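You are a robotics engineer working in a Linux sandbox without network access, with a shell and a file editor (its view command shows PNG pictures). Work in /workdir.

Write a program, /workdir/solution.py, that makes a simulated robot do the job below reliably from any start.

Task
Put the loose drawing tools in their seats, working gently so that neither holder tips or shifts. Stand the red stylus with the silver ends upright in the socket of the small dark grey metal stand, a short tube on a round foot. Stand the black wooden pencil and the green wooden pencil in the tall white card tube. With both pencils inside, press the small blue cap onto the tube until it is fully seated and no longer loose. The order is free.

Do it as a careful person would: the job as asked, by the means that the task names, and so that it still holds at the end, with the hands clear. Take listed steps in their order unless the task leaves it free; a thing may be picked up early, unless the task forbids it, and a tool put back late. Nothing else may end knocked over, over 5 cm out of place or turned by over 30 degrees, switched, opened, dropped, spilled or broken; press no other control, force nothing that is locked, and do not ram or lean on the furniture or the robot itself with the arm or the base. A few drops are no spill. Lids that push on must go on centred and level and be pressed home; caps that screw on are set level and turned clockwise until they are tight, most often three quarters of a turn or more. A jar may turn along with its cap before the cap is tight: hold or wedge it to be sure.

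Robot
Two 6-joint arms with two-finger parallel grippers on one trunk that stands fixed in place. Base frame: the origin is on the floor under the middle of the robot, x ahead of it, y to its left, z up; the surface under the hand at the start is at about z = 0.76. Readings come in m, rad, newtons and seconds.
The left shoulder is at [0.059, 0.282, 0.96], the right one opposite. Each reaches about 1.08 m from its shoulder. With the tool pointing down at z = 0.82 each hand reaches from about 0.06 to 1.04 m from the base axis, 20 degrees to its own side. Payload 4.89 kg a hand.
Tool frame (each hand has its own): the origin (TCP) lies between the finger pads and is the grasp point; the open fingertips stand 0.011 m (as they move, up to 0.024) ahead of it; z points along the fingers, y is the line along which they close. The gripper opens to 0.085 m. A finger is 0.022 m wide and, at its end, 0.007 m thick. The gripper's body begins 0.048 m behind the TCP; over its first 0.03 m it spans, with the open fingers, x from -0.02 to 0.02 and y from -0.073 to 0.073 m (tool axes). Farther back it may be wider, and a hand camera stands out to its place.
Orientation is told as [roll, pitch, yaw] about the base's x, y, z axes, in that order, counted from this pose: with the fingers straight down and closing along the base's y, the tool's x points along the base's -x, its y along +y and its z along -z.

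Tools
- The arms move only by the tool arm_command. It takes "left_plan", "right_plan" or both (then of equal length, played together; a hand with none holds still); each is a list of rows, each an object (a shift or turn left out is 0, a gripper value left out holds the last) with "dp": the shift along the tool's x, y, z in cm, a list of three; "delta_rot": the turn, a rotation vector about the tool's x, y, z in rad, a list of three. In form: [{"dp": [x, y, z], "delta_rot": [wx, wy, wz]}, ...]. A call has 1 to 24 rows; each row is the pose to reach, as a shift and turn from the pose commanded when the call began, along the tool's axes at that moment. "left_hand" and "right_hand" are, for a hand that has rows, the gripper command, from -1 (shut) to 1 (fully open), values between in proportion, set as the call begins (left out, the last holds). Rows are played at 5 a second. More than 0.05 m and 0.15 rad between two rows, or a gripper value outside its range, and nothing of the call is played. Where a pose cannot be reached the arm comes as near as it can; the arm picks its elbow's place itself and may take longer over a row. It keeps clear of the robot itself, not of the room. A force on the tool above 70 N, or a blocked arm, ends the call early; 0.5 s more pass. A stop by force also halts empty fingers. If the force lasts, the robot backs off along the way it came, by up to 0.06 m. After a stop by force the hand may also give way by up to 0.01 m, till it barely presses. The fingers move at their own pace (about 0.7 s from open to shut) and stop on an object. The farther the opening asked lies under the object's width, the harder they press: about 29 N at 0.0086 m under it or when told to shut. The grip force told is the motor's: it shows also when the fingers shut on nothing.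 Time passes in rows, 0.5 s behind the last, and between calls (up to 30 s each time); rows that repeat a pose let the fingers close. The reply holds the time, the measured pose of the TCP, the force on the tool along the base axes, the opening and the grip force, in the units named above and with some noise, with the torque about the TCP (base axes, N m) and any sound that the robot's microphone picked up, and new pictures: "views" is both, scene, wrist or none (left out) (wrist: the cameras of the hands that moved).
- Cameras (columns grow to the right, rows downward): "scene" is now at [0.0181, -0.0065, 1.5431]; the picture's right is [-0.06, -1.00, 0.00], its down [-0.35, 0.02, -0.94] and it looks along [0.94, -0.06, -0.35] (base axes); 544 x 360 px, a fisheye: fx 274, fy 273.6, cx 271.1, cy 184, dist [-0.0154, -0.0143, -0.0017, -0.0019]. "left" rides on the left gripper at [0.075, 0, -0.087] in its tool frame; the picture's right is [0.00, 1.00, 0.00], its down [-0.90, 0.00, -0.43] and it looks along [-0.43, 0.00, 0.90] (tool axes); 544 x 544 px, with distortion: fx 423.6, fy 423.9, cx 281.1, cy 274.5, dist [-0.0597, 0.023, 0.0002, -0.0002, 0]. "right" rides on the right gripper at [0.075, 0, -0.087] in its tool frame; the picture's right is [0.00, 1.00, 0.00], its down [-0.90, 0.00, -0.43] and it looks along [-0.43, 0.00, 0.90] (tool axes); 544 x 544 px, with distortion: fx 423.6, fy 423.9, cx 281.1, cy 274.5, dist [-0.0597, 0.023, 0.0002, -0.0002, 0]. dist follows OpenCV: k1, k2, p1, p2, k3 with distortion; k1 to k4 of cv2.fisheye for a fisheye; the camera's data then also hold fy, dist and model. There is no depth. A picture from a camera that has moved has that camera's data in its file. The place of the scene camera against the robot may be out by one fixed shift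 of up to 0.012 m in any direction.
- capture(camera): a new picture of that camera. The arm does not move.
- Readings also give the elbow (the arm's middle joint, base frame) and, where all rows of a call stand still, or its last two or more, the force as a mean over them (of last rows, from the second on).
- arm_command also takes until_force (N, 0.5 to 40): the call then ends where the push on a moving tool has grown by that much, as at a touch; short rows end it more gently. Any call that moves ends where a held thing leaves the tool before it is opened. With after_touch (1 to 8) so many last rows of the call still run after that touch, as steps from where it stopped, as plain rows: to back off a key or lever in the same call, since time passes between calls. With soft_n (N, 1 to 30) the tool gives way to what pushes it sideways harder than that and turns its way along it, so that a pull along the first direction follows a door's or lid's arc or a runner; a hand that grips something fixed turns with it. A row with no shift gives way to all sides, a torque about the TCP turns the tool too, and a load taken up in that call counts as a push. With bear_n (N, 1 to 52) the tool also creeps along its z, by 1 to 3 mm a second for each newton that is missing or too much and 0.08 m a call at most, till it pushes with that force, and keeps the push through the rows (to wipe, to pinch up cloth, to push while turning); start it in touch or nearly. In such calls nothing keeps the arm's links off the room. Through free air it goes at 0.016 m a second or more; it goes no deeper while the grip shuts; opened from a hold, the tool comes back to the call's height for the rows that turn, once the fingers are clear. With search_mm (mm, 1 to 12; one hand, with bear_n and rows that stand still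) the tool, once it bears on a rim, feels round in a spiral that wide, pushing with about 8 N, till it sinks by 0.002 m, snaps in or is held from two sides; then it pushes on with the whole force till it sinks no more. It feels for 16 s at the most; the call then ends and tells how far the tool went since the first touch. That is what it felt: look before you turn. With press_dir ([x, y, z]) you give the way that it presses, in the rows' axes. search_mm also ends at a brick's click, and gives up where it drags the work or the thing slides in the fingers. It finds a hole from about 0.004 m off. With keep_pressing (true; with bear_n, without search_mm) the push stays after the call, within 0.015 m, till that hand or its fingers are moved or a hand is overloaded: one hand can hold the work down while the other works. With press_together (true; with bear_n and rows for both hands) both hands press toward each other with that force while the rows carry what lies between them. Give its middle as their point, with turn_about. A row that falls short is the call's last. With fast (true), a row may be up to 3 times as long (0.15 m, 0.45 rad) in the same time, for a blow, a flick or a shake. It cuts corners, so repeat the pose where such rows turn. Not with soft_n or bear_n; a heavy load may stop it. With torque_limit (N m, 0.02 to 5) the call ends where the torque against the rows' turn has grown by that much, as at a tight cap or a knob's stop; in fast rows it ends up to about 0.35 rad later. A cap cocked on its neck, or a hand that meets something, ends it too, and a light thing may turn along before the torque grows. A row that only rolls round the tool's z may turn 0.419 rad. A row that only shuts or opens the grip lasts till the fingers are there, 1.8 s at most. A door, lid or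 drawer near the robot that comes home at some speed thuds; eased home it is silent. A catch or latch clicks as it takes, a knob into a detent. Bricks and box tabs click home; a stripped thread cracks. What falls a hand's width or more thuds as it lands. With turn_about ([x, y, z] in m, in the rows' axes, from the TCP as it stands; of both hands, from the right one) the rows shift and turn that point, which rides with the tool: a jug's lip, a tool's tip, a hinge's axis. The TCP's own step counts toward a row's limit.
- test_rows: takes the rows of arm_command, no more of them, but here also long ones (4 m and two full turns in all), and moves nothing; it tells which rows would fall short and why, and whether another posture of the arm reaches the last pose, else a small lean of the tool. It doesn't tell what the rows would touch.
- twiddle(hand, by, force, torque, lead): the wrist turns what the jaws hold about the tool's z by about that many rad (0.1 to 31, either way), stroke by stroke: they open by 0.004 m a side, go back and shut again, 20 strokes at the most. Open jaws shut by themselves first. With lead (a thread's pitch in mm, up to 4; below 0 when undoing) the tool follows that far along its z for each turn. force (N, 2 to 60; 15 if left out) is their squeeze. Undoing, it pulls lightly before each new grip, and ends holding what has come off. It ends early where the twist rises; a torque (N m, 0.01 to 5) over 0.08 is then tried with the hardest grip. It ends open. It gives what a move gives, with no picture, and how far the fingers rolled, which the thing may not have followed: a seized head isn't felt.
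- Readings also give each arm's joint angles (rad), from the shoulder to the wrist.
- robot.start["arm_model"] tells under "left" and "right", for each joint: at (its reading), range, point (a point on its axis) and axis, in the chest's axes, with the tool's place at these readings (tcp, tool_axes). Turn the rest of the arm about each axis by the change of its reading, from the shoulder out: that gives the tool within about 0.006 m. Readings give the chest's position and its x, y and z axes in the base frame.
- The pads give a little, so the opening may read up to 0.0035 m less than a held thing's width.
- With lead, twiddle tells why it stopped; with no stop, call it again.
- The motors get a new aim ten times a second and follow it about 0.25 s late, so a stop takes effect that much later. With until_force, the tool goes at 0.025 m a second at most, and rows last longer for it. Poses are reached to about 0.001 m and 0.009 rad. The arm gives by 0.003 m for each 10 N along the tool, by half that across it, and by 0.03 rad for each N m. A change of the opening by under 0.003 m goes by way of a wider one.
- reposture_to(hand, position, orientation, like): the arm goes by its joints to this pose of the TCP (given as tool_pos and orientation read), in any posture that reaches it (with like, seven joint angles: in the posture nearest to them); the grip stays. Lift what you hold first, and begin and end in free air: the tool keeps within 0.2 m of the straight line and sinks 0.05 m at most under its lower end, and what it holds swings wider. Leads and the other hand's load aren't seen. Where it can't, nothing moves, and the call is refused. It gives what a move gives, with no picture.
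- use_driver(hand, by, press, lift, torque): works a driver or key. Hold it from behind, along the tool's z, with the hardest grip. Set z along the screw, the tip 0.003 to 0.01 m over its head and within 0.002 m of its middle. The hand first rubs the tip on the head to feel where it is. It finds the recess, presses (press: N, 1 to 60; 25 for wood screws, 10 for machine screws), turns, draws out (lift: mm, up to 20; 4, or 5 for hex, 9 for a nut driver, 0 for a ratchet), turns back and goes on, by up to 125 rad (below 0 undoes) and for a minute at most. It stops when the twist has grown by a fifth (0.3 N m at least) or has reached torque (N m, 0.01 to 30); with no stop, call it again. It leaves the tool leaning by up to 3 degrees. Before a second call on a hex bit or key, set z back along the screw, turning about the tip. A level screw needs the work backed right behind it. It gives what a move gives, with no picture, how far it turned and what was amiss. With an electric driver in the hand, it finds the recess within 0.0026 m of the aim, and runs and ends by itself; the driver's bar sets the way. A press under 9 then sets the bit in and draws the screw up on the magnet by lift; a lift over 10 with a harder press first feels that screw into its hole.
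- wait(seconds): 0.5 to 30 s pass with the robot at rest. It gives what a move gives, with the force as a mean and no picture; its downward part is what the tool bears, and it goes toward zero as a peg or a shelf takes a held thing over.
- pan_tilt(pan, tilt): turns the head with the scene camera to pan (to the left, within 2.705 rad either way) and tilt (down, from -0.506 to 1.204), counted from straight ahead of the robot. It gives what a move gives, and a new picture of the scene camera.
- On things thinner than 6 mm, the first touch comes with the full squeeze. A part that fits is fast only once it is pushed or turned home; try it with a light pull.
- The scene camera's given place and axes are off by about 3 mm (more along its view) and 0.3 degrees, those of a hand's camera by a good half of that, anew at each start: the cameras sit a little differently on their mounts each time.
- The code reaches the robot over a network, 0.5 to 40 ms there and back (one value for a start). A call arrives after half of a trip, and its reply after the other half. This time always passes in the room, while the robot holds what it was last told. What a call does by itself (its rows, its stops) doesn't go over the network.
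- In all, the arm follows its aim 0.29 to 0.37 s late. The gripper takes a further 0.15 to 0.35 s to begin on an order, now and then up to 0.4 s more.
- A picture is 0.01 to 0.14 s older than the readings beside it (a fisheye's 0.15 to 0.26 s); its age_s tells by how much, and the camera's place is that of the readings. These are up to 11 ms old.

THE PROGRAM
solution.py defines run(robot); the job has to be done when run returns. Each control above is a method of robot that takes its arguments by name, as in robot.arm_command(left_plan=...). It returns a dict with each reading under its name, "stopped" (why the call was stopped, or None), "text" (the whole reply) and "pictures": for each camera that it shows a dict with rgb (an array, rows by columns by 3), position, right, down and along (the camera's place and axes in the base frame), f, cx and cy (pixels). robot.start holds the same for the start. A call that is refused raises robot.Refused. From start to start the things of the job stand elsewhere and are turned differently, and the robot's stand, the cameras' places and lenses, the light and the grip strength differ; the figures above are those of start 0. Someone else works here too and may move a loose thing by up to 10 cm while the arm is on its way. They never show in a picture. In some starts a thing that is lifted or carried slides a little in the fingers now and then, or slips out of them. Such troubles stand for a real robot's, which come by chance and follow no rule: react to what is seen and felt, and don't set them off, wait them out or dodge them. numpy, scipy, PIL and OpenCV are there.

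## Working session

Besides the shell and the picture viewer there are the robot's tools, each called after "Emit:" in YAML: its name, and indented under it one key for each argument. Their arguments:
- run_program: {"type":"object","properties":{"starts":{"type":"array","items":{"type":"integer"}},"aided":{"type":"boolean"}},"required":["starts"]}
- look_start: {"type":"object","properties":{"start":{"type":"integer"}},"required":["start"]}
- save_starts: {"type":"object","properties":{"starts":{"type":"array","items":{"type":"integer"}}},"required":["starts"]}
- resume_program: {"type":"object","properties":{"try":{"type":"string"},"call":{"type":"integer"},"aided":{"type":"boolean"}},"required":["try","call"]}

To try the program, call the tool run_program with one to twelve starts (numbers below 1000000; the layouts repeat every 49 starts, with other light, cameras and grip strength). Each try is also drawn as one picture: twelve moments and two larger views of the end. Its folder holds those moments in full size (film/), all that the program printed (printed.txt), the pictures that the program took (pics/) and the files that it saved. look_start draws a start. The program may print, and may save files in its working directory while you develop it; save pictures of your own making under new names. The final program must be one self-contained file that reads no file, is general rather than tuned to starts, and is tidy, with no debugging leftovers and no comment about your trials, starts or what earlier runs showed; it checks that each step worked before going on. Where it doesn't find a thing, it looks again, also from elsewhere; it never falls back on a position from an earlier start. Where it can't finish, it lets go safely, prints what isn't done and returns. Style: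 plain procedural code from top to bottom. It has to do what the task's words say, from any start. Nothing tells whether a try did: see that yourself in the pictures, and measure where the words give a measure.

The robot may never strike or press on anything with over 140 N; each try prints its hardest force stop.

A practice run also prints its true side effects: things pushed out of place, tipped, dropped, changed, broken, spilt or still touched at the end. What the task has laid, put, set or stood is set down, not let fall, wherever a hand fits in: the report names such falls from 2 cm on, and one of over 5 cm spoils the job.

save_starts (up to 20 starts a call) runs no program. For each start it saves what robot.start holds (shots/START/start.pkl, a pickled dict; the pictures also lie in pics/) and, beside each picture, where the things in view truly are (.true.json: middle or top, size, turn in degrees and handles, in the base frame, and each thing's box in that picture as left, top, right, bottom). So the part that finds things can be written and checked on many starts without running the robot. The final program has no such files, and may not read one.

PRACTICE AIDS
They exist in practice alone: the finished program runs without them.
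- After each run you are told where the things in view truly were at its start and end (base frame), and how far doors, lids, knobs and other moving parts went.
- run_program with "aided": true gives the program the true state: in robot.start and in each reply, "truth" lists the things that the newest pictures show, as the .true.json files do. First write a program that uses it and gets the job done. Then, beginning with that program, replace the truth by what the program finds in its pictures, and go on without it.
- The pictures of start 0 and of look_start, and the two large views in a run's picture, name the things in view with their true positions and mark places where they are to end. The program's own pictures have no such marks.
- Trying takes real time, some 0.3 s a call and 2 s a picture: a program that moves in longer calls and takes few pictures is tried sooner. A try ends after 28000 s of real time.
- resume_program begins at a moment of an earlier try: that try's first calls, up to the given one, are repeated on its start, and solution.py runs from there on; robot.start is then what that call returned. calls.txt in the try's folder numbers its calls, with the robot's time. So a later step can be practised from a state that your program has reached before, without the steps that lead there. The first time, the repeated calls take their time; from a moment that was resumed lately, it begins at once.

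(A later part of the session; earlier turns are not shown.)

```bash
cd /workdir/dev && ls && wc -l p*.py && cat p7_job.py
```

```text
L.sh
S.sh
build.sh
cam.py
e_ins.sh
e_tr.sh
e_way.sh
ed.py
exp.sh
exp2.py
exp2run.py
exp3run.py
exp4run.py
exp5run.py
exp6run.py
grid.py
kin.py
lib.py
mot0.py
off.py
p1_head.py
p1b_kinds.py
p2_motion.py
p3_camera.py
p4_find.py
p5_look.py
p6_plan.py
p7_job.py
p9_debug.py
sheet.py
t_agree.py
t_bare.py
t_cache.py
t_cal.py
t_cal2.py
t_cap.py
t_close.py
t_col.py
t_cover.py
t_dip.py
t_find.py
t_mosaic.py
t_plan.py
testkin.py
z.py
  266 p1_head.py
   77 p1b_kinds.py
  212 p2_motion.py
  115 p3_camera.py
  163 p4_find.py
  171 p5_look.py
  205 p6_plan.py
  313 p7_job.py
  130 p9_debug.py
 1652 total


# ---------------------------------------------------------------- handling

def holds(cell, hand, kind):
    return kind.widths[0] < opening_of(cell, hand) < kind.widths[1]


def check_hold(cell, name, hand):
    if not holds(cell, hand, KINDS[name]):
        raise Trouble(f"the fingers stand {1000 * opening_of(cell, hand):.1f} mm apart: they don't hold the {name}")


def pick(cell, name, grip):
    """Look at a thing once more from just above, feel for the table beside it, grasp it and lift it."""
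    hand, kind = grip.hand, KINDS[name]
    cell.tried.append(grip.pose)
    travel(cell, hand, shifted(grip.pose, HOVER * UP), kind.opening)
    thing = find_again(take_view(cell, hand), cell.things[name])
    note(cell, name, None)
    if thing is None:
        raise Trouble(f"the {name} isn't where it was seen before")
    pose = placing(grip.load, grip.pose[1], thing.point, thing.axis)
    over = shifted(pose, 0.012 * UP)
    glide(cell, hand, over, 0.012)
    trim(cell, hand, over, finger_reach(0) * UP, [0.001, 0.001, 0.003])
    touch_table(cell, hand)
    if kind is CAP:
        glide(cell, hand, shifted(cell.aim[hand], (pose[0] - pose_of(cell, hand)[0]) * UP), 0.003)
        trim(cell, hand, pose, finger_reach(0) * UP, [0.0015, 0.0015, 0.0006])
    set_fingers(cell, hand, 0)
    check_hold(cell, name, hand)
    grip.pose = pose_of(cell, hand)
    grip.load = between_pads(in_tool(grip.pose, thing))
    cell.load[hand], cell.grip = grip.load, grip
    glide(cell, hand, shifted(cell.aim[hand], HOVER * UP), 0.012)
    check_hold(cell, name, hand)


def touch_table(cell, hand):
    """Lower the fingertips gently to the table, and correct the arm's height by where they meet it."""
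    under = shifted(cell.aim[hand], -(over_table(cell, hand) + 0.007) * UP)
    stopped = glide(cell, hand, under, 0.0012, until_force=TOUCH)
    error = -over_table(cell, hand)
    if not stopped or abs(error) > 0.0048:
        raise Trouble(f"the fingertips came to rest {-1000 * error:.0f} mm over the table")
    cell.mounts[hand] = cell.mounts[hand] + error * np.array([0, 0, 1, 0, 0, 0, 0, 0, 1])
    cell.aim[hand] = shifted(cell.aim[hand], error * UP)


def lay_down(cell, name, hand, pose):
    """Lower what a hand holds to the table, let go and rise."""
    travel(cell, hand, shifted(pose, HOVER * UP))
    check_hold(cell, name, hand)
    if not glide(cell, hand, shifted(pose, 0.012 * UP), 0.005, until_force=TOUCH):
        glide(cell, hand, pose, 0.0015, until_force=TOUCH)
    cell.last_seen[name] = middle_of(carried(pose, cell.load[hand]))
    let_go(cell, hand, KINDS[name].opening, HOVER * UP)


def let_go(cell, hand, opening, away):
    cell.load[hand] = None
    set_fingers(cell, hand, opening)
    glide(cell, hand, shifted(cell.aim[hand], away), 0.012)


def fetch(cell, name):
    """Pick a thing up so that it can be seated, and return the hand. It is first laid down anew where no
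    hand can do both, and turned over if it is the cap and the fingers find its plug on top."""
    upturned = False
    for _ in range(4):
        thing = seek(cell, name)
        seek(cell, thing.kind.holder)
        grip, pose = (plan_turning if upturned else plan_fetching)(cell, thing)
        pick(cell, name, grip)
        upturned = name == "cap" and not upturned and opening_of(cell, grip.hand) < FLANGE_WIDTH
        if pose is None and not upturned:
            return grip.hand
        lay_down(cell, name, grip.hand, pose or plan_putting_down(cell, grip.hand))
    raise Trouble(f"the {name} still lies so that no hand can seat it")


def free_hands(cell):
    """After trouble: raise the hands, and lay down what one of them still holds."""
    for hand in SIDE:
        load = cell.load[hand]
        if load is not None and not holds(cell, hand, load.kind):
            cell.last_seen[load.kind.name] = middle_of(carried(pose_of(cell, hand), load))
            cell.load[hand] = load = None
        if clearance(cell, hand, joints_of(cell, hand), opening_of(cell, hand), load)[0] < 0.008:
            if load is None and cell.reply[hand + "_grip_force"] > TOUCH:
                set_fingers(cell, hand, min(opening_of(cell, hand) + 0.012, FULL_OPENING))
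            glide(cell, hand, shifted(cell.aim[hand], 0.05 * UP), 0.012, until_force=2 * TOUCH)
        if load is not None:
            lay_down(cell, load.kind.name, hand, plan_putting_down(cell, hand))


def bring_over(cell, name, hand):
    """Carry a load to its holder. Returns the tool's poses for seating it."""
    _, poses = plan_seat(cell, name, hand, cell.load[hand])
    if poses is None:
        raise Trouble(f"the {hand} hand can't bring the {name} to its holder as it holds it")
    travel(cell, hand, poses[0])
    check_hold(cell, name, hand)
    return poses


def measure_rod(cell, name, hand):
    """Measure a rod that hangs over its holder, and the holder, with both cameras. Where both show
    the holder's mouth, the other hand's view is shifted to agree on it."""
    kind, load, pose = KINDS[name], cell.load[hand], pose_of(cell, hand)
    target = carried(pose, load).point + kind.length / 4 * UP
    for view in looks(cell, target, 0.15 + 0.85 * kind.length, (55, 45, 65), [OTHER[hand]], pose[1][:, 1]):
        check_hold(cell, name, hand)
        own, holder = take_view(cell, hand), see_holder(cell, kind.holder, view)
        if holder is None:
            continue
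        mouth = fit_mouth(own, holder)
        if mouth.score > 0.2:
            view.place = view.place + mouth.point - fit_mouth(view, holder).point
            note(cell, kind.holder, mouth)
        rod = fit_held_rod(own, view, pose, load)
        if rod.score > 0.25:
            cell.load[hand] = in_tool(pose, rod)
            return
    raise Trouble(f"no view from the side shows both the {name} and its holder")


def measure_cap(cell, hand):
    """Measure the cap that hangs over the tube, and the tube's mouth, in the hand's own view. Where
    that doesn't show the mouth, the other hand looks for the tube."""
    view, pose, tube = take_view(cell, hand), pose_of(cell, hand), cell.things["tube"]
    cap, mouth = fit_held_cap(view, pose, cell.load[hand]), fit_mouth(view, tube)
    if cap.score < 0.22:
        raise Trouble("the cap doesn't show between the fingers")
    cell.load[hand] = in_tool(pose, cap)
    if mouth.score > 0.25:
        note(cell, "tube", mouth)
        return
    for side_view in looks(cell, tube.point - 0.03 * UP, 0.3, (55, 45, 65), [OTHER[hand]]):
        if see_holder(cell, "tube", side_view) is not None:
            park(cell, OTHER[hand])
            return
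    raise Trouble("no view shows the tube")


def aim_in_tube(cell, tries):
    """Where in the tube's mouth a pencil is to go: beside the line that one inside may lean along."""
    if not cell.erasers:
        return np.zeros(3)
    return 0.008 * heading(bearing(cell.erasers[0]) + (1.85, -1.85, np.pi)[tries % 3])


def seat_rod(cell, name, hand):
    """Carry a rod to its holder, measure how it hangs, and lower it in."""
    kind = KINDS[name]
    bring_over(cell, name, hand)
    for tries in range(5):
        measure_rod(cell, name, hand)
        load, holder = cell.load[hand], cell.things[kind.holder]
        offset = aim_in_tube(cell, tries) if kind.holder == "tube" else np.zeros(3)
        over, down = (shifted(pose, offset) for pose in seat_poses(load, holder, pose_of(cell, hand)[1]))
        drop = carried(down, load).point[2] - holder.point[2] + holder.kind.depth
        if drop > (0.008 if kind is STYLUS else 0.047):
            raise Trouble(f"the {name} has slid too far in the fingers")
        way = postures(hand, [cell.aim[hand], over, down])
        if way is None or pose_gap(over, cell.aim[hand]) > 0.03:
            bring_over(cell, name, hand)
            continue
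        if arm_gap(cell, hand, way, kind.opening, load).min() < 0.03:
            park(cell, OTHER[hand])
        glide(cell, hand, over, 0.006)
        trim(cell, hand, over, load.point, [0.0008, 0.0008, 0.002])
        check_hold(cell, name, hand)
        start, cell.last_seen[name] = cell.aim[hand], holder.point
        glide(cell, hand, trimmed(cell, hand, over, down), 0.005, until_force=TOUCH)
        if pose_of(cell, hand)[0][2] < down[0][2] + 0.006 or not holds(cell, hand, kind):
            let_go(cell, hand, 0.026, -0.06 * down[1][:, 2] if kind is STYLUS else 0.06 * UP)
            return
        print(f"The {name} met something on its way in.")
        glide(cell, hand, start, 0.012)
    raise Trouble(f"the {name} doesn't go into the {kind.holder}")


def seat_cap(cell, name, hand):
    """Carry the cap to the tube, measure how it is held, and set it into the tube's mouth."""
    nominal = cell.load[hand]
    for _ in range(5):
        poses = bring_over(cell, name, hand)
        measure_cap(cell, hand)
        rim = cell.things["tube"].point
        if angle_between(cell.load[hand].axis, nominal.axis) > np.radians(15):
            raise Trouble("the cap has turned too far in the fingers")
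        if np.linalg.norm(rim - points_along(carried(poses[2], cell.load[hand]), 2)[1]) > 0.02:
            continue
        if insert_cap(cell, hand, rim, poses[2][1], unit((poses[2][0] - poses[0][0]) * [1, 1, 0])):
            return
        print("The cap met the tube's rim.")
    raise Trouble("the cap doesn't go into the tube's mouth")


def insert_cap(cell, hand, rim, axes, low):
    """Dip one edge of the cap's plug into the tube, draw it to the wall, level it and let go.
    Returns False, with the cap still held, if the edge didn't get in."""
    load = cell.load[hand]
    high, dipped, *steps = (cap_pose(load, axes, rim, low, *step) for step in CAP_WAY)
    glide(cell, hand, high, 0.008)
    trim(cell, hand, high, load.point, 0.0008)
    check_hold(cell, "cap", hand)
    cell.last_seen["cap"] = rim
    if glide(cell, hand, trimmed(cell, hand, high, dipped), 0.002, until_force=TOUCH) and holds(cell, hand, CAP):
        glide(cell, hand, shifted(cell.aim[hand], 0.03 * UP), 0.004)
        return False
    trim(cell, hand, dipped, load.point, 0.0008)
    way = [cell.aim[hand]] + [trimmed(cell, hand, dipped, step) for step in steps]
    play(cell, hand, paced(way, 0.0014), until_force=PLUG_FORCE)
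    let_go(cell, hand, CAP.opening, 0.03 * UP)
    return True


def press_cap(cell, offset, most):
    """Press on the cap with shut fingers, a millimetre at a time, until it snaps or the force is reached."""
    hand, pose = plan_press(cell, cell.things["tube"].point + [*offset, 0])
    over = shifted(pose, 0.016 * UP)
    travel(cell, hand, shifted(pose, 0.045 * UP), 0)
    set_fingers(cell, hand, 0)
    glide(cell, hand, over, 0.008)
    trim(cell, hand, over, finger_reach(0) * UP, 0.001)
    start = cell.aim[hand]
    glide(cell, hand, shifted(start, -0.02 * UP), 0.001, until_force=TOUCH)
    for _ in range(24):
        if cell.snapped or cell.reply[hand + "_force"][2] > most:
            break
        play(cell, hand, [shifted(cell.aim[hand], -0.001 * UP)] * 2)
    glide(cell, hand, start, 0.003)
    glide(cell, hand, shifted(start, 0.04 * UP))


# ---------------------------------------------------------------- the job

def attempt(step, *arguments):
    """Do a step and return what it returns; after trouble, say what it was and return None."""
    try:
        return step(*arguments)
    except (Trouble, arguments[0].robot.Refused) as trouble:
        print(f"Trouble: {trouble}.")
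        return None


def lies_in_holder(cell, name):
    """Whether a thing that isn't known to lie on the desk shows in its seat."""
    if name in cell.things:
        return False
    holder = seek(cell, KINDS[name].holder)
    if np.linalg.norm((cell.last_seen.get(name, holder.point) - holder.point)[:2]) > 0.06:
        return False
    if name in PENCILS:
        return pencil_is_in(cell, name)
    return cap_is_on(cell) if name == "cap" else stylus_stands(cell)


def put_in_place(cell, name):
    """Fetch a thing and seat it, and begin again after any trouble, until a look shows it seated."""
    for tries in range(ATTEMPTS + 1):
        attempt(free_hands, cell)
        if any(load is not None for load in cell.load.values()):
            continue
        if attempt(lies_in_holder, cell, name):
            cell.seated.add(name)
            return
        hand = attempt(fetch, cell, name) if tries < ATTEMPTS else None
        if hand is not None:
            attempt(seat_cap if name == "cap" else seat_rod, cell, name, hand)


def press_home(cell):
    """Press on the cap that lies in the tube's mouth; it stays among the seated things only if it snaps in."""
    for offset, most in PRESSES:
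        if cell.snapped:
            return
        attempt(press_cap, cell, offset, most)
        attempt(free_hands, cell)
        if not attempt(cap_is_on, cell):
            cell.snapped = False
            break
    if not cell.snapped:
        cell.seated.remove("cap")


def withdraw(cell, hand):
    """Take a hand out of the way. What it couldn't lay down elsewhere is first lowered where it is."""
    if cell.load[hand] is not None:
        glide(cell, hand, shifted(cell.aim[hand], -over_table(cell, hand) * UP), 0.005, until_force=TOUCH)
        let_go(cell, hand, cell.load[hand].kind.opening, HOVER * UP)
    park(cell, hand)


def run(robot):
    cell = SimpleNamespace(
        robot=robot, reply=robot.start, load=dict.fromkeys(SIDE), grip=None, things={}, last_seen={}, seated=set(),
        erasers=[], tried=[], snapped=False, surveys=0, mounts=dict.fromkeys(SIDE, np.zeros(9)),
        wood=dict.fromkeys(SIDE, 0), room=np.zeros((1, 1)), clutter_height=TUBE.length, desk_edge=DESK[0][0])
    cell.aim = {hand: pose_of(cell, hand) for hand in SIDE}
    attempt(survey, cell)
    for name in LOOSE * ROUNDS:
        if name not in cell.seated and (name != "cap" or cell.seated.issuperset(PENCILS)):
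            put_in_place(cell, name)
            if name == "cap" and name in cell.seated:
                press_home(cell)
    for hand in SIDE:
        attempt(withdraw, cell, hand)
    left_over = [name for name in LOOSE if name not in cell.seated]
    print("Not seated: " + ", ".join(left_over) + "." if left_over else "All four things are seated.")
```

```bash
cd /workdir/dev && cat p1_head.py p1b_kinds.py
```

```text
"""Put both pencils in the card tube, press its cap home and stand the stylus in its stand.

The hand cameras survey the desk and calibrate themselves on its grain. Each thing is looked at
again before it is grasped and is measured in the hand before it goes into its holder.

A pose is a pair (position, axes). A thing has a kind, a point (a rod's tip, or the middle of a
round thing's top) and an axis (toward the tip, or upward). All that is known is kept in `cell`.
"""
from itertools import combinations, product
from types import SimpleNamespace

import cv2
import numpy as np
from scipy.spatial.transform import Rotation

UP = np.array([0.0, 0.0, 1.0])
TABLE = 0.76
CEILING = 1.6
CLUTTER_HEIGHT = 0.07

# The part of the desk that is searched, and the part that is mostly bare wood.
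DESK = ((0.44, -0.64), (1.12, 0.68))
OPEN_DESK = ((0.59, -0.55), (0.97, 0.55))

# The arms: link lengths, joint limits with a margin, and the hand camera's nominal pose.
SIDE = {"left": 1.0, "right": -1.0}
OTHER = {"left": "right", "right": "left"}
ARM_BASE = np.array([0.06, 0.42, 0.96])
UPPER_ARM, FOREARM, WRIST_OFFSET, WRIST_LINK, TOOL_LINK = 0.425, 0.3922, 0.134, 0.1, 0.242
JOINT_LOW = np.array([-2.9, -1.55, 0.22, -1.05, 0.35, -3.02])
JOINT_HIGH = np.array([2.9, 1.85, 2.75, 4.65, 2.79, 3.02])
TOOL_DOWN = np.diag([-1.0, 1.0, -1.0])
CAMERA_PLACE = np.array([0.075, 0.0, -0.087])
CAMERA_LEAN = 0.4436
CAMERA_AXES = Rotation.from_euler("zy", [np.pi / 2, -CAMERA_LEAN]).as_matrix()
FULL_OPENING = 0.085
PAD_HALF_WIDTH = 0.011

# The left hand's survey (the right one's is its mirror image): the spot that the camera faces,
# its distance, and its azimuth, lean and spin in degrees.
SURVEY = [(0.76, 0.43, 0.52, 10, 10, 0), (0.98, 0.43, 0.52, 20, 28, -10), (0.96, 0.28, 0.52, -20, 25, 20),
          (0.74, 0.15, 0.5, 0, 15, 0), (0.8, 0.14, 0.5, 40, 40, 60), (0.6, 0.3, 0.52, 10, 0, -80),
          (0.68, 0.28, 0.44, 0, 8, -150)]

# Ways to take the cap: cost, the fingers' tilt in degrees and their spin, and how far back from the
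# cap's middle and under its top their lowest corner goes.
CAP_GRASPS = [(0, 0, 0, 0, 0.0058), (1, 20, 0, 0.003, 0.0068), (2, 20, np.pi, 0.003, 0.0068),
              (2.5, 36, 0, 0.001, 0.0066), (4, 50, np.pi, -0.0005, 0.0064)]

# The cap's way into the tube: how far the middle of its underside is from the mouth's middle toward the
# side that dips, how high over the rim, and its tilt in degrees.
CAP_WAY = [(-0.004, 0.016, 25), (-0.004, 0.0035, 25), (-0.0005, 0.0022, 25), (-0.0003, 0, 22), (0.0005, -0.0018, 16),
           (0.0012, -0.0022, 8), (0.0008, -0.003, 3), (0, -0.0055, 0)]

# Presses on the cap, made in turn until it snaps: the spot's offset from the cap's middle and the most force.
# Those near the edge level a cap that sits cocked.
PRESSES = [((0, 0), 17), ((0, 0), 20), ((0.012, 0), 12), ((-0.006, 0.0105), 12), ((-0.006, -0.0105), 12),
           ((0, 0), 20), ((0, 0), 25)]

# Fingers that stand closer than this hold the cap by its plug.
FLANGE_WIDTH = 0.0317

HOVER = 0.07
REMAP_ROWS = 32000
ATTEMPTS = 5
ROUNDS = 2

# Forces in newtons: a touch that stands out from the sensor's noise, and what the cap's plug may take
# to enter the tube.
TOUCH = 5
PLUG_FORCE = 9


class Trouble(Exception):
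    """A step did not go as it should; the text says what was seen or felt."""


class NoWay(Trouble):
    """An arm has not moved, since it found no clear way."""


# ---------------------------------------------------------------- geometry

def unit(v):
    return np.asarray(v, float) / np.linalg.norm(v)


def heading(angle):
    return np.array([np.cos(angle), np.sin(angle), 0.0])


def bearing(v):
    return np.arctan2(v[1], v[0])


def circle(count):
    """So many evenly spread angles."""
    return np.arange(count) * 2 * np.pi / count


def turn(vector):
    return Rotation.from_rotvec(vector).as_matrix()


def angle_between(a, b):
    return np.arctan2(np.linalg.norm(np.cross(a, b)), a @ b)


def turn_between(a, b):
    """The smallest turn that takes direction a to direction b."""
    axis = np.cross(a, b)
    return turn(axis / max(np.linalg.norm(axis), 1e-12) * angle_between(a, b))


def straight(start, end, step, turn_step=0.12):
    """Poses along the straight line from one pose (left out) to another."""
    shift, twist = end[0] - start[0], Rotation.from_matrix(start[1].T @ end[1]).as_rotvec()
    count = int(np.ceil(max(np.linalg.norm(shift) / step, np.linalg.norm(twist) / turn_step, 1e-6)))
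    return [(start[0] + shift * t, start[1] @ turn(twist * t)) for t in np.arange(1, count + 1) / count]


def shifted(pose, shift):
    return pose[0] + shift, pose[1]


def pose_gap(a, b):
    return np.linalg.norm(a[0] - b[0]) + 0.2 * Rotation.from_matrix(a[1].T @ b[1]).magnitude()


def make_thing(kind, point, axis, score=1.0):
    return SimpleNamespace(kind=kind, point=point, axis=axis, score=score)


def points_along(thing, count):
    return thing.point - np.linspace(0, thing.kind.length, count)[:, None] * thing.axis


def middle_of(thing):
    return points_along(thing, 3)[1]


def in_tool(pose, thing):
    """A thing in the frame of a tool at this pose; held, it is that tool's load."""
    return make_thing(thing.kind, (thing.point - pose[0]) @ pose[1], thing.axis @ pose[1])


def carried(pose, load):
    """Where a load is with the tool at this pose."""
    return make_thing(load.kind, pose[0] + pose[1] @ load.point, pose[1] @ load.axis)


def placing(load, axes, point, axis):
    """The tool pose, turned as little as may be from these axes, that gives a load this point and axis."""
    axes = turn_between(axes @ load.axis, axis) @ axes
    return point - axes @ load.point, axes


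# ---------------------------------------------------------------- the arms

def tool_axes(azimuth, tilt, spin=0.0):
    """Fingers tilted from straight down toward an azimuth; with no spin the camera trails."""
    return turn(azimuth * UP) @ turn([0, -tilt, 0]) @ TOOL_DOWN @ turn(spin * UP)


def camera_pose(target, distance, azimuth, lean, spin, dip=0.0):
    """The tool pose from which its camera sees a target along a line that leans from straight down.
    With dip, the target shows that far from the picture's middle, away from the fingers."""
    facing = tool_axes(azimuth, lean, spin)
    axes = facing @ turn([0, CAMERA_LEAN - dip, 0])
    return np.asarray(target) - distance * facing[:, 2] - axes @ CAMERA_PLACE, axes


def finger_reach(opening):
    """How far the fingertips stand ahead of the TCP at this opening."""
    return np.sqrt(0.057 ** 2 - (opening / 2 - 0.006) ** 2) - 0.033


def fingertips_at(spot, axes, opening):
    """The tool pose that puts the lowest point of the fingertips' ends round a spot."""
    edge = -PAD_HALF_WIDTH * np.round(np.clip(axes[2, 0] / 0.2, -1, 1))
    return spot - axes @ [edge, 0, finger_reach(opening)], axes


def fingertip_height(pose, opening):
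    place, axes = pose
    return place[2] + finger_reach(opening) * axes[2, 2] - PAD_HALF_WIDTH * abs(axes[2, 0])


def arm_base(hand):
    return ARM_BASE * [1, SIDE[hand], 1]


def arm_frames(hand, q):
    """Joint centres, the inward direction and the tool pose for rows of joint angles."""
    side = SIDE[hand]
    pan, lift, bend, pitch, swing, roll = np.atleast_2d(q).T[:, :, None]
    out = np.hstack([np.cos(pan), -side * np.sin(pan), 0 * pan])
    inward = side * np.cross(out, UP)
    elbow = arm_base(hand) + UPPER_ARM * (np.sin(lift) * out + np.cos(lift) * UP)
    wrist = elbow + FOREARM * (np.sin(lift + bend) * out + np.cos(lift + bend) * UP)
    slope = lift + bend - pitch
    link = np.cos(slope) * out - np.sin(slope) * UP
    knuckle = wrist + WRIST_OFFSET * inward + WRIST_LINK * link
    z = np.cos(swing) * inward - np.sin(swing) * (np.sin(slope) * out + np.cos(slope) * UP)
    x = side * np.sin(roll) * np.cross(z, link) - np.cos(roll) * link
    return SimpleNamespace(elbow=elbow, wrist=wrist, knuckle=knuckle, inward=inward, link=link,
                           tcp=knuckle + TOOL_LINK * z, axes=np.stack([x, np.cross(z, x), z], -1))


def solve_arm(hand, pose):
    """Joint angles (elbow up) that give this tool pose, or None where there are none."""
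    side, (place, axes) = SIDE[hand], pose
    x, z = axes[:, 0], axes[:, 2]
    knuckle = place - TOOL_LINK * z - arm_base(hand)
    radius = np.hypot(*knuckle[:2])
    if radius < 2 * WRIST_OFFSET:
        return None
    azimuth = bearing(knuckle) + side * np.arcsin(WRIST_OFFSET / radius)
    out, inward = heading(azimuth), heading(azimuth - side * np.pi / 2)
    slope = np.arctan2(-z @ out, -z[2])
    link = np.cos(slope) * out - np.sin(slope) * UP
    wrist = knuckle - WRIST_LINK * link
    cosine = ((wrist @ out) ** 2 + wrist[2] ** 2 - UPPER_ARM ** 2 - FOREARM ** 2) / (2 * UPPER_ARM * FOREARM)
    if abs(cosine) > 1:
        return None
    bend = np.arccos(cosine)
    lift = np.arctan2(wrist @ out, wrist[2]) - np.arctan2(FOREARM * np.sin(bend), UPPER_ARM + FOREARM * cosine)
    q = np.array([-side * azimuth, lift, bend, (lift + bend - slope + 1.33) % (2 * np.pi) - 1.33,
                  np.arccos(np.clip(z @ inward, -1, 1)), np.arctan2(side * x @ np.cross(z, link), -x @ link)])
    return q if np.all((q > JOINT_LOW) & (q < JOINT_HIGH)) else None


def postures(hand, poses):
    """Joint angles along straight lines through these poses, or None if the arm can't follow."""
    if solve_arm(hand, poses[0]) is None:
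        return None
    fine = poses[:1] + [pose for a, b in zip(poses, poses[1:]) for pose in straight(a, b, 0.04)]
    q = [solve_arm(hand, pose) for pose in fine]
    if any(posture is None for posture in q) or np.abs(np.diff(q, axis=0)).max(initial=0) > 0.6:
        return None
    return np.array(q)


def strain(q):
    """A cost that grows as postures come near a straight elbow or a joint's end."""
    q = np.atleast_2d(q)
    return np.maximum(0.4 - np.minimum(q - JOINT_LOW, JOINT_HIGH - q).min(0), 0).sum()


def pose_of(cell, hand):
    """The tool's measured pose."""
    axes = Rotation.from_euler("xyz", cell.reply[hand + "_orientation"]).as_matrix() @ TOOL_DOWN
    return np.array(cell.reply[hand + "_tool_pos"]) + cell.mounts[hand][6:], axes


def joints_of(cell, hand):
    return np.delete(cell.reply[hand + "_joint angles"], 2)


def opening_of(cell, hand):
    return cell.reply[hand + "_grip_width"]


def over_table(cell, hand):
    """How high a hand's fingertips read over the table."""
    return fingertip_height(pose_of(cell, hand), opening_of(cell, hand)) - TABLE


# ---------------------------------------------------------------- what the things look like

# Paints: weights on the log of red, green and blue, scaled so that a part differs from the wood by
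# about 1, and the value under which differences don't count.
PAINTS = {"dark": ((0, -1.7, 0), -9), "light": ((0, 1.7, 0), -9), "grey": ((-2.2, 1.8, 0.4), -9),
          "green": ((-1.7, 2.3, -0.6), 0.25), "red": ((2, -2.7, 0.7), -9), "pink": ((4.5, -6.1, 1.6), 0),
          "cool": ((-0.5, 0, 0.5), -9), "blue": ((-2, 0, 2), 2.3)}


# Probes: a paint, a weight, points of an edge and the way out of the paint there. Their frame is
# (across the line of sight, toward the camera, back along the thing's axis); lengths come in mm.
def sides(paint, weight, radius, start, end, count):
    """The outline of a stretch of a cylinder."""
    return paint, weight, np.linspace((radius, 0, start), (radius, 0, end), count) / 1000, np.array([1, 0, 0])


def border(paint, weight, radius, depth, way):
    """Where a paint ends along a rod, on the way backward (1) or toward the tip (-1)."""
    return paint, weight, (np.array([[0.15, 1, 0], [0.5, 0.85, 0]]) * radius + depth * UP) / 1000, way * UP


def arc(paint, weight, radius, depth, start, end, count):
    """A piece of a circle round the axis, between angles counted from the side nearest the camera."""
    outward = np.array([heading(np.radians(90 - angle)) for angle in np.linspace(start, end, count)])
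    return paint, weight, (radius * outward + depth * UP) / 1000, outward


# Kinds: marks tell a thing from others. A rod is placed exactly by its flanks and ends, and its body is
# its painted stretch. A round thing is placed by its edges, a holder's first two being at its mouth; its
# outline is (radius, depth under its top) of cylinders that cover it. The fingers come at a thing with an
# opening and hold it between two widths.
def pencil_kind(name, body_paint, body_marks):
    return SimpleNamespace(
        name=name, shape="rod", length=0.172, radius=0.004, body=(0.015, 0.149), holder="tube",
        opening=0.028, widths=(0.0045, 0.0105),
        marks=[*body_marks, border(body_paint, 0.1, 3.7, 149, 1), border(body_paint, 0.1, 3.3, 15, -1),
               sides("grey", 0.1, 3.7, 152, 160, 2), sides("pink", 0.1, 3.5, 165, 169, 2),
               border("pink", 0.1, 3.5, 162.5, -1), border("cool", 0.1, 0, 172, 1)],
        flanks=[sides("any", 0.7, 3.7, 18, 146, 33)],
        ends=[border(body_paint, 0.15, 3.7, 149, 1), border(body_paint, 0.15, 3.3, 15, -1),
              border("pink", 0.4, 3.5, 162.5, -1), border("pink", 0.4, 3, 171.5, 1)])


BLACK_PENCIL = pencil_kind("black pencil", "dark", [sides("grey", 0.35, 3.7, 20, 144, 12),
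                                                    sides("dark", 0.15, 3.7, 20, 144, 6),
                                                    sides("green", -0.45, 3.7, 20, 144, 6)])
GREEN_PENCIL = pencil_kind("green pencil", "green", [sides("green", 0.5, 3.7, 20, 144, 12)])
STYLUS = SimpleNamespace(
    name="stylus", shape="rod", length=0.121, radius=0.0045, body=(0.014, 0.087), holder="stand",
    opening=0.028, widths=(0.0055, 0.0145),
    marks=[sides("red", 0.45, 4.5, 18, 76, 8), sides("grey", 0.2, 4.5, 92, 118, 4), border("red", 0.15, 4.5, 14, -1),
           border("red", 0.15, 4.5, 87, 1), border("grey", 0.05, 0, 121, 1)],
    flanks=[sides("red", 0.35, 4.5, 16, 84, 18), sides("any", 0.25, 4.5, 16, 118, 26)],
    ends=[border("red", 0.2, 4.4, 14, -1), border("red", 0.2, 4.5, 87, 1)])
CAP = SimpleNamespace(
    name="cap", shape="round", length=0.01, radius=0.01725, outline=[(0.018, 0)], holder="tube",
    opening=0.046, widths=(0.027, 0.037),
    marks=[arc("blue", 1.0, 16.8, 2, 10, 170, 7)],
    edges=[arc("sharp", 0.35, 17.1, 0.1, 92, 178, 14), arc("sharp", 0.35, 15.8, 9.8, 2, 70, 12),
           arc("sharp", 0.3, 14, 0, 92, 178, 12)])
TUBE = SimpleNamespace(
    name="tube", shape="round", length=0.2, radius=0.0185, outline=[(0.02, -0.004)], depth=0.196,
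    marks=[sides("grey", 0.7, 18.5, 10, 190, 7), arc("grey", 0.15, 18.5, 199, 10, 60, 2),
           arc("grey", 0.15, 18.5, 0, 120, 170, 2)],
    edges=[arc("dark", 0.35, 16.5, 0, 10, 170, 12), arc("light", 0.35, 18.5, 0, 10, 170, 12),
           sides("grey", 0.3, 18.5, 10, 190, 10)])
STAND = SimpleNamespace(
    name="stand", shape="round", length=0.05, radius=0.024, outline=[(0.025, 0.038), (0.012, 0)], depth=0.042,
    marks=[arc("grey", 0.45, 24, 46, 20, 110, 4), sides("dark", 0.3, 10.5, 6, 24, 2),
           arc("dark", 0.25, 7, 0, 90, 160, 2)],
    edges=[arc("dark", 0.55, 6.5, 0, 10, 170, 9), sides("dark", 0.15, 10, 4, 20, 4),
           arc("grey", 0.3, 24, 46, 10, 120, 8)])
KINDS = {kind.name: kind for kind in (TUBE, STAND, BLACK_PENCIL, GREEN_PENCIL, CAP, STYLUS)}
PENCILS = ("black pencil", "green pencil")
LOOSE = (*PENCILS, "cap", "stylus")
```

```bash
cd /workdir/dev && cat p2_motion.py p5_look.py
```

```text
# ---------------------------------------------------------------- keeping clear

def hand_balls(opening, load):
    """Balls (x, y, z, radius) in the tool frame that cover the hand: first twelve for its load, if
    there is one, then twelve for the finger pads."""
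    half, reach = opening / 2, finger_reach(opening)
    balls = [] if load is None else [(*point, load.kind.radius) for point in points_along(load, 12)]
    balls += [(x, side * (half + 0.004), reach - back, 0.007)
              for side in (1, -1) for x in (0.006, -0.006) for back in (0.006, 0.018, 0.03)]
    for side in (1, -1):
        balls += [(0, side * (half + 0.013), reach - 0.046, 0.018),
                  (0, side * (0.03 + half / 2), reach - 0.064, 0.019),
                  (0, side * (0.046 + half / 5), -0.06, 0.02), (0, side * 0.022, -0.078, 0.026)]
    balls += [(0.082, 0, -0.1, 0.024), (0.052, 0, -0.116, 0.012), (-0.044, 0, -0.094, 0.024),
              (-0.044, 0, -0.11, 0.022)]
    balls += [(0, 0, z, 0.045) for z in (-0.12, -0.15, -0.18, -0.21, -0.24, -0.265)]
    return np.array(balls)


def arm_balls(hand, q, opening, load=None):
    """Centres (one row per posture) and radii of balls that cover a whole arm, hand first."""
    arm, balls = arm_frames(hand, q), hand_balls(opening, load)
    centres, radii = [arm.tcp[:, None] + np.einsum("nij,kj->nki", arm.axes, balls[:, :3])], [balls[:, 3]]
    aside = WRIST_OFFSET * arm.inward
    for start, end, radius, count in ((arm.knuckle, arm.wrist + aside - 0.02 * arm.link, 0.045, 4),
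                                      (arm.wrist + aside, arm.wrist, 0.058, 4), (arm.wrist, arm.wrist, 0.08, 1),
                                      (arm.wrist, arm.elbow, 0.055, 10), (arm.elbow, arm.elbow + aside, 0.07, 3),
                                      (arm.elbow + aside, arm_base(hand) + aside, 0.063, 8)):
        centres.append(start[:, None] + np.linspace(0, 1, count)[:, None] * (end - start)[:, None])
        radii.append(np.full(count, radius))
    return np.concatenate(centres, 1), np.concatenate(radii)


def distance_to(thing, points):
    """How far points are from a thing and from what is under it."""
    if thing.kind.shape == "rod":
        posts = np.array([(x, y, 0.006, z + 0.005) for x, y, z in points_along(thing, 14)])
    else:
        posts = np.array([(*thing.point[:2], radius, thing.point[2] - depth) for radius, depth in thing.kind.outline])
    x, y, z = np.moveaxis(points[..., None], -2, 0)
    across = np.maximum(np.hypot(x - posts[:, 0], y - posts[:, 1]) - posts[:, 2], 0)
    return np.hypot(across, np.maximum(z - posts[:, 3], 0)).min(-1)


def distance_to_clutter(cell, points):
    """How far points are from the desk's other things, which count as all of one height."""
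    index = np.clip(np.round((points[..., :2] - DESK[0]) / 0.001).astype(int), 0, np.array(cell.room.shape) - 1)
    across = cell.room[index[..., 0], index[..., 1]] + np.maximum(DESK[0][0] - points[..., 0], 0)
    return np.hypot(across, np.maximum(points[..., 2] - TABLE - cell.clutter_height, 0))


def clearance(cell, hand, q, opening, load=None, meets=()):
    """For each of these postures, the smallest gap between an arm and its surroundings. Where the
    pads and their load are to meet named things, their gaps to those and to the desk don't count."""
    centres, radii = arm_balls(hand, q, opening, load)
    working = 0 if not meets else 12 if load is None else 24
    gaps = np.minimum(distance_to_clutter(cell, centres), centres[..., 2] - TABLE)
    gaps[:, :working] = np.inf
    for name, thing in cell.things.items():
        first = working if name in meets else 0
        gaps[:, first:] = np.minimum(gaps[:, first:], distance_to(thing, centres[:, first:]))
    return (np.minimum(gaps, CEILING - centres[..., 2]) - radii).min(1)


def arm_gap(cell, hand, q, opening, load=None):
    """For each of these postures, the smallest gap between an arm and the other arm as it stands."""
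    other = OTHER[hand]
    centres, radii = arm_balls(hand, q, opening, load)
    (fixed,), fixed_radii = arm_balls(other, joints_of(cell, other), opening_of(cell, other), cell.load[other])
    squares = (centres ** 2).sum(-1)[..., None] + (fixed ** 2).sum(-1) - 2 * centres @ fixed.T
    return (np.sqrt(np.maximum(squares, 0)) - radii[:, None] - fixed_radii).min((1, 2))


def detours(hand, q):
    """Postures by which an arm may leave or reach this one: the same, raised, or drawn in."""
    arm, rise, fold = arm_frames(hand, q), np.array([0, -1, 0, -1, 0, 0]), np.array([0, -1, 1, 0, 0, 0])
    above = [solve_arm(hand, (arm.tcp[0] + height * UP, arm.axes[0])) for height in (0.12, 0.24)]
    swung = [q + a * rise + b * fold for a, b in ((0, 0), (0.15, 0), (0.3, 0), (0.5, 0), (0.2, 0.3), (0.15, 0.6))]
    return np.clip(swung + [posture for posture in above if posture is not None], JOINT_LOW - 0.03, JOINT_HIGH + 0.03)


def route(cell, hand, goal, opening):
    """The best of a fan of ways through joint space: short, well clear of everything and with any
    load over the desk. None if none of them is clear."""
    start, load = joints_of(cell, hand), cell.load[hand]
    ways = [np.array([start, out, back, goal]) for out, back in product(detours(hand, start), detours(hand, goal))]
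    lengths = [np.linalg.norm(np.diff(way, axis=0), axis=1).sum() for way in ways]
    best, best_cost = None, np.inf
    for index in np.argsort(lengths):
        way, length = ways[index], lengths[index]
        if length >= best_cost:
            break
        q = np.vstack([np.linspace(a, b, int(np.abs(b - a).max() / 0.04) + 2) for a, b in zip(way, way[1:])])
        gaps = np.minimum(clearance(cell, hand, q, opening, load), arm_gap(cell, hand, q, opening, load) - 0.02)
        risk = np.maximum(1 - gaps / 0.1, 0) ** 2
        if load is not None:
            arm = arm_frames(hand, q)
            risk += np.clip((cell.desk_edge + 0.05 - (arm.tcp + arm.axes @ middle_of(load))[:, 0]) / 0.3, 0, 0.3)
        cost = length + 12 * risk[1:] @ np.linalg.norm(np.diff(q, axis=0), axis=1)
        if gaps.min() > min(0.006, gaps[0] - 0.002) and cost < best_cost:
            best, best_cost = q, cost
    return best


# ---------------------------------------------------------------- moving

def play(cell, hand, poses, opening=None, **limits):
    """Command these poses as rows. Returns why the motion was stopped, or None."""
    if opening is not None:
        limits[hand + "_hand"] = 2 * opening / FULL_OPENING - 1
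    for first in range(0, len(poses), 24):
        part, (place, axes) = poses[first:first + 24], cell.aim[hand]
        rows = [{"dp": (100 * axes.T @ (p - place)).tolist(),
                 "delta_rot": Rotation.from_matrix(axes.T @ r).as_rotvec().tolist()} for p, r in part]
        cell.reply = cell.robot.arm_command(**{hand + "_plan": rows}, **limits)
        cell.snapped |= "snap" in str(cell.reply.get("heard"))
        now = pose_of(cell, hand)
        if "now the measured one" in str(cell.reply["stopped"]):
            cell.aim = {each: pose_of(cell, each) for each in SIDE}
            return cell.reply["stopped"]
        if cell.reply["stopped"]:
            way = [cell.aim[hand]] + part
            way = way[:1] + [pose for a, b in zip(way, way[1:]) for pose in straight(a, b, 0.0005, 0.005)]
            cell.aim[hand] = min(way, key=lambda pose: pose_gap(pose, now))
            return cell.reply["stopped"]
        cell.aim[hand] = part[-1]
        if pose_gap(part[-1], now) > 0.025:
            return "the arm fell short"
    return None


def paced(poses, step):
    """Rows picked from a finely spaced way: at most a step apart, and easing out at the end."""
    places, axes = np.array([pose[0] for pose in poses]), np.array([pose[1] for pose in poses])
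    turns = Rotation.from_matrix(axes[:-1].transpose(0, 2, 1) @ axes[1:]).as_rotvec()
    spans = np.maximum(np.linalg.norm(np.diff(places, axis=0), axis=1) / step,
                       np.linalg.norm(turns, axis=1) / min(20 * step, 0.13))
    progress = np.concatenate([[0], np.cumsum(spans + 1e-9)])
    tail = [0, 0.03, 0.12, 0.35, 0.8] if step > 0.002 else [0]
    rows = []
    for left in np.concatenate([tail, np.arange(tail[-1] + 0.9, progress[-1])])[::-1]:
        if left < progress[-1]:
            at = np.interp(progress[-1] - left, progress, np.arange(len(poses)))
            i = min(int(at), len(poses) - 2)
            rows.append((places[i] + (at - i) * (places[i + 1] - places[i]), axes[i] @ turn((at - i) * turns[i])))
    return rows


def glide(cell, hand, goal, step=0.025, **limits):
    """Move the tool in a straight line. Returns why it was stopped, or None."""
    return play(cell, hand, paced([cell.aim[hand]] + straight(cell.aim[hand], goal, 0.02), step), **limits)


def travel(cell, hand, goal, opening=None, may_ask=True):
    """Move the tool to a pose by a clear way; the other arm makes room if it must."""
    posture, width = solve_arm(hand, goal), max(opening or 0, opening_of(cell, hand))
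    if posture is None:
        raise Trouble(f"the {hand} arm can't reach where it is to go")
    if may_ask and cell.load[OTHER[hand]] is None:
        way = np.linspace(joints_of(cell, hand), posture, 20)
        if arm_gap(cell, hand, way, width, cell.load[hand]).min() < 0.08:
            park(cell, OTHER[hand])
    way = route(cell, hand, posture, width)
    if way is None:
        raise NoWay(f"there is no clear way for the {hand} arm")
    arm = arm_frames(hand, way)
    stopped = play(cell, hand, paced([cell.aim[hand]] + list(zip(arm.tcp, arm.axes))[1:], 0.04), opening)
    if stopped:
        raise Trouble(f"the {hand} arm was stopped on its way ({stopped.partition(';')[0]})")
    if pose_gap(goal, pose_of(cell, hand)) > 0.006:
        play(cell, hand, [goal] * 2)
        cell.aim[hand] = pose_of(cell, hand)
        glide(cell, hand, goal)


def park(cell, hand):
    rest = np.array([0.42, 0.7 * SIDE[hand], 1.2]), tool_axes(0.6 * SIDE[hand], 0)
    if pose_gap(cell.aim[hand], rest) > 0.01:
        travel(cell, hand, rest, may_ask=False)


def set_fingers(cell, hand, opening):
    """Move the fingers and wait until they stand still."""
    play(cell, hand, [cell.aim[hand]] * 5, opening)
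    for _ in range(3):
        before = opening_of(cell, hand)
        play(cell, hand, [cell.aim[hand]])
        if abs(opening_of(cell, hand) - before) < 0.0008:
            break


def open_fully(cell, hand):
    if opening_of(cell, hand) < FULL_OPENING - 0.003:
        set_fingers(cell, hand, FULL_OPENING)


def trim(cell, hand, pose, point, tolerance):
    """Nudge the tool until a point that rides on it reads where it would be at this pose."""
    for _ in range(5):
        place, axes = pose_of(cell, hand)
        error = pose[0] + pose[1] @ point - place - axes @ point
        if np.all(np.abs(error) <= tolerance):
            return
        play(cell, hand, [shifted(cell.aim[hand], np.clip(0.8 * error, -0.004, 0.004))])


def trimmed(cell, hand, before, after):
    """The aim that takes the tool from where it now is, as if that were one pose, to another."""
    place, axes = cell.aim[hand]
    return after[0] + place - before[0], after[1] @ before[1].T @ axes


# ---------------------------------------------------------------- looking

def take_view(cell, hand):
    picture = cell.robot.capture(camera=hand)["pictures"][hand]
    return make_view(picture, hand, opening_of(cell, hand), cell.mounts[hand], cell.wood[hand])


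def viewpoints(cell, target, distance, leans, hands, along):
    """Places for a camera, as (hand, pose), the handiest first: at this distance rather than farther
    off, with the earlier leans rather than the later, and looking along a line if one is given."""
    options = []
    for hand, azimuth, (rank, lean), spin, dip, farther in product(hands, circle(18), enumerate(leans), (0, np.pi),
                                                                   (0.1, 0.35), (0, 0.06, 0.12, 0.2)):
        askew = 0 if along is None else abs(np.cross(heading(azimuth), along)[2])
        pose = camera_pose(target, distance + farther, azimuth, lean, spin, dip if along is None else dip - 0.2)
        q = solve_arm(hand, pose) if askew < 0.9 else None
        if q is not None:
            way = np.linalg.norm(q - joints_of(cell, hand))
            cost = 0.3 * way + 3 * strain(q) + 0.7 * rank + 4 * askew ** 2 + dip + 15 * farther
            options.append((cost, hand, pose, q))
    for _, hand, pose, q in sorted(options, key=lambda option: option[0]):
        if clearance(cell, hand, q, FULL_OPENING)[0] > 0.02:
            if cell.load[OTHER[hand]] is None or arm_gap(cell, hand, q, FULL_OPENING)[0] > 0.06:
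                yield hand, pose


def looks(cell, target, distance, leans, hands=tuple(SIDE), along=None):
    """Views of a target from up to three different places, each taken when it is asked for."""
    used, barred = [], 0
    for hand, pose in viewpoints(cell, target, distance, np.radians(leans), hands, along):
        camera = pose[0] + pose[1] @ CAMERA_PLACE
        if len(used) == 3 or barred == 20:
            return
        if any(np.linalg.norm(camera - earlier) < 0.15 * distance for earlier in used):
            continue
        try:
            travel(cell, hand, pose, FULL_OPENING)
        except NoWay:
            barred += 1
            continue
        used.append(camera)
        open_fully(cell, hand)
        yield take_view(cell, hand)


def survey_poses(hand, count):
    """A hand's poses for a survey. Each later one looks from other sides where the arm can."""
    side, swing = SIDE[hand], (0, 30, -30)[count % 3]
    for x, y, distance, azimuth, lean, spin in SURVEY:
        poses = [camera_pose((x, side * y, TABLE), distance, *np.radians([side * angle, lean + more, side * spin]))
                 for angle, more in ((azimuth + swing, abs(swing) / 3), (azimuth, 0))]
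        yield poses[solve_arm(hand, poses[0]) is None]


def survey(cell):
    """Look over the whole desk with both hands. The first survey also calibrates the cameras."""
    views = []
    for hand in SIDE:
        park(cell, OTHER[hand])
        open_fully(cell, hand)
        for pose in survey_poses(hand, cell.surveys):
            travel(cell, hand, pose)
            views.append(take_view(cell, hand))
    if cell.surveys == 0:
        cell.wood = {hand: np.median([wood_colour(view) for view in views if view.hand == hand], 0) for hand in SIDE}
        for view in views:
            view.colours -= cell.wood[view.hand]
        cell.mounts = calibrate(views)
        cell.aim = {hand: shifted(cell.aim[hand], cell.mounts[hand][6:]) for hand in SIDE}
    cell.surveys += 1
    for name in ("tube", "stand"):
        holder = find(views, KINDS[name], DESK, least=0.29)
        if holder is not None:
            note(cell, name, holder)
            for view, (radius, depth) in product(views, holder.kind.outline):
                ring = holder.point + (radius + 0.002) * np.array([heading(angle) for angle in circle(12)])
                blank(view, np.vstack([ring - depth * UP, ring - holder.kind.length * UP]))
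    desk = mosaic(views)
    for name in LOOSE:
        if name not in cell.seated:
            note(cell, name, find([desk], KINDS[name], DESK))
    map_desk(cell, desk)


def note(cell, name, thing):
    """Keep where a thing is, or with None that its place isn't known."""
    cell.things.pop(name, None)
    if thing is not None:
        cell.things[name], cell.last_seen[name] = thing, middle_of(thing)


def map_desk(cell, desk):
    """From a mosaic: the desk's near edge, and for each spot the distance to anything else on it."""
    colours = blurred(desk.colours, 2.5)
    bare = np.uint8(np.isfinite(desk.colours[..., 0]) & (tint(colours, "grey") < 0.45) & (colours[..., 0] > -0.45))
    edge = np.argmax(bare.mean(1) > 0.8)
    bare[:edge + 10] = 1
    for thing in cell.things.values():
        ends = np.round(pixels(desk, points_along(thing, 2))).astype(int).tolist()
        cv2.line(bare, *ends, 1, 110 if thing.kind is TUBE else round(2000 * thing.kind.radius) + 24)
    _, labels, stats, _ = cv2.connectedComponentsWithStats(1 - bare)
    bare[stats[labels, cv2.CC_STAT_AREA] < 350] = 1
    cell.room = 0.001 * cv2.distanceTransform(bare, cv2.DIST_L2, 5)
    cell.desk_edge, cell.clutter_height = DESK[0][0] + 0.001 * edge, CLUTTER_HEIGHT


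def seek(cell, name):
    """Make sure that a thing's place is known: look where it was last, then over the whole desk."""
    if name not in cell.things and name in cell.last_seen:
        spot = cell.last_seen[name] * [1, 1, 0] + TABLE * UP
        for view, _ in zip(looks(cell, spot, 0.42, (20, 35, 50)), range(2)):
            note(cell, name, find([view], KINDS[name], around(spot, 0.25), least=0.55))
            if name in cell.things:
                break
    if name not in cell.things:
        survey(cell)
    if name not in cell.things:
        cell.last_seen.pop(name, None)
        raise Trouble(f"the {name} is nowhere to be seen on the desk")
    return cell.things[name]


def see_holder(cell, name, view):
    """Find a holder in a close view. Returns it, or None if the view doesn't show it."""
    holder = cell.things[name]
    seen = find([view], holder.kind, around(holder.point, 0.13), least=0.3)
    if seen is not None:
        note(cell, name, seen)
    return seen


def pencil_is_in(cell, name):
    """Whether a look into the tube shows one eraser more than those of the other pencils in it."""
    wanted = 1 + sum(other in cell.seated for other in PENCILS if other != name)
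    tube = seek(cell, "tube")
    for view in looks(cell, tube.point, 0.17, (0, 6, 12, 18, 24)):
        rim = fit_mouth(view, tube)
        if rim.score > 0.2:
            cell.erasers = find_erasers(view, rim)
            if len(cell.erasers) >= wanted:
                return True
    return False


def cap_is_on(cell):
    """Whether a look shows the cap on the tube. If so, its middle is taken for that of the tube."""
    tube = seek(cell, "tube")
    expected = make_thing(CAP, tube.point + 0.005 * UP, UP)
    for view in looks(cell, tube.point, 0.17, (6, 14, 22, 30)):
        cap = search([view], CAP.marks, expected, np.eye(6)[:2] * 0.001, [15, 15], 0.002)
        if cap.score > 0.45:
            cap = polish([view], CAP.marks, cap, np.eye(3)[:2], [], 0.0007)
            note(cell, "tube", make_thing(TUBE, cap.point - 0.005 * UP, UP))
            return True
    return False


def stylus_stands(cell):
    """Whether a look shows the stylus upright and down in the stand's socket."""
    stand = seek(cell, "stand")
    for view in looks(cell, stand.point + 0.02 * UP, 0.26, (55, 45, 65)):
        stylus = make_thing(STYLUS, stand.point - STAND.depth * UP, -UP)
        aside, still = unit(np.cross(UP, stand.point - view.place)), np.zeros(3)
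        moves = [(0.001 * aside, still), (still, 0.012 * aside), (0.001 * UP, still)]
        stylus = search([view], STYLUS.flanks + STYLUS.ends, stylus, moves, [4, 14, 14], 0.001)
        if stylus.score > 0.3 and stylus.point[2] < stand.point[2] - STAND.depth + 0.008:
            note(cell, "stylus", stylus)
            return True
    return False
```

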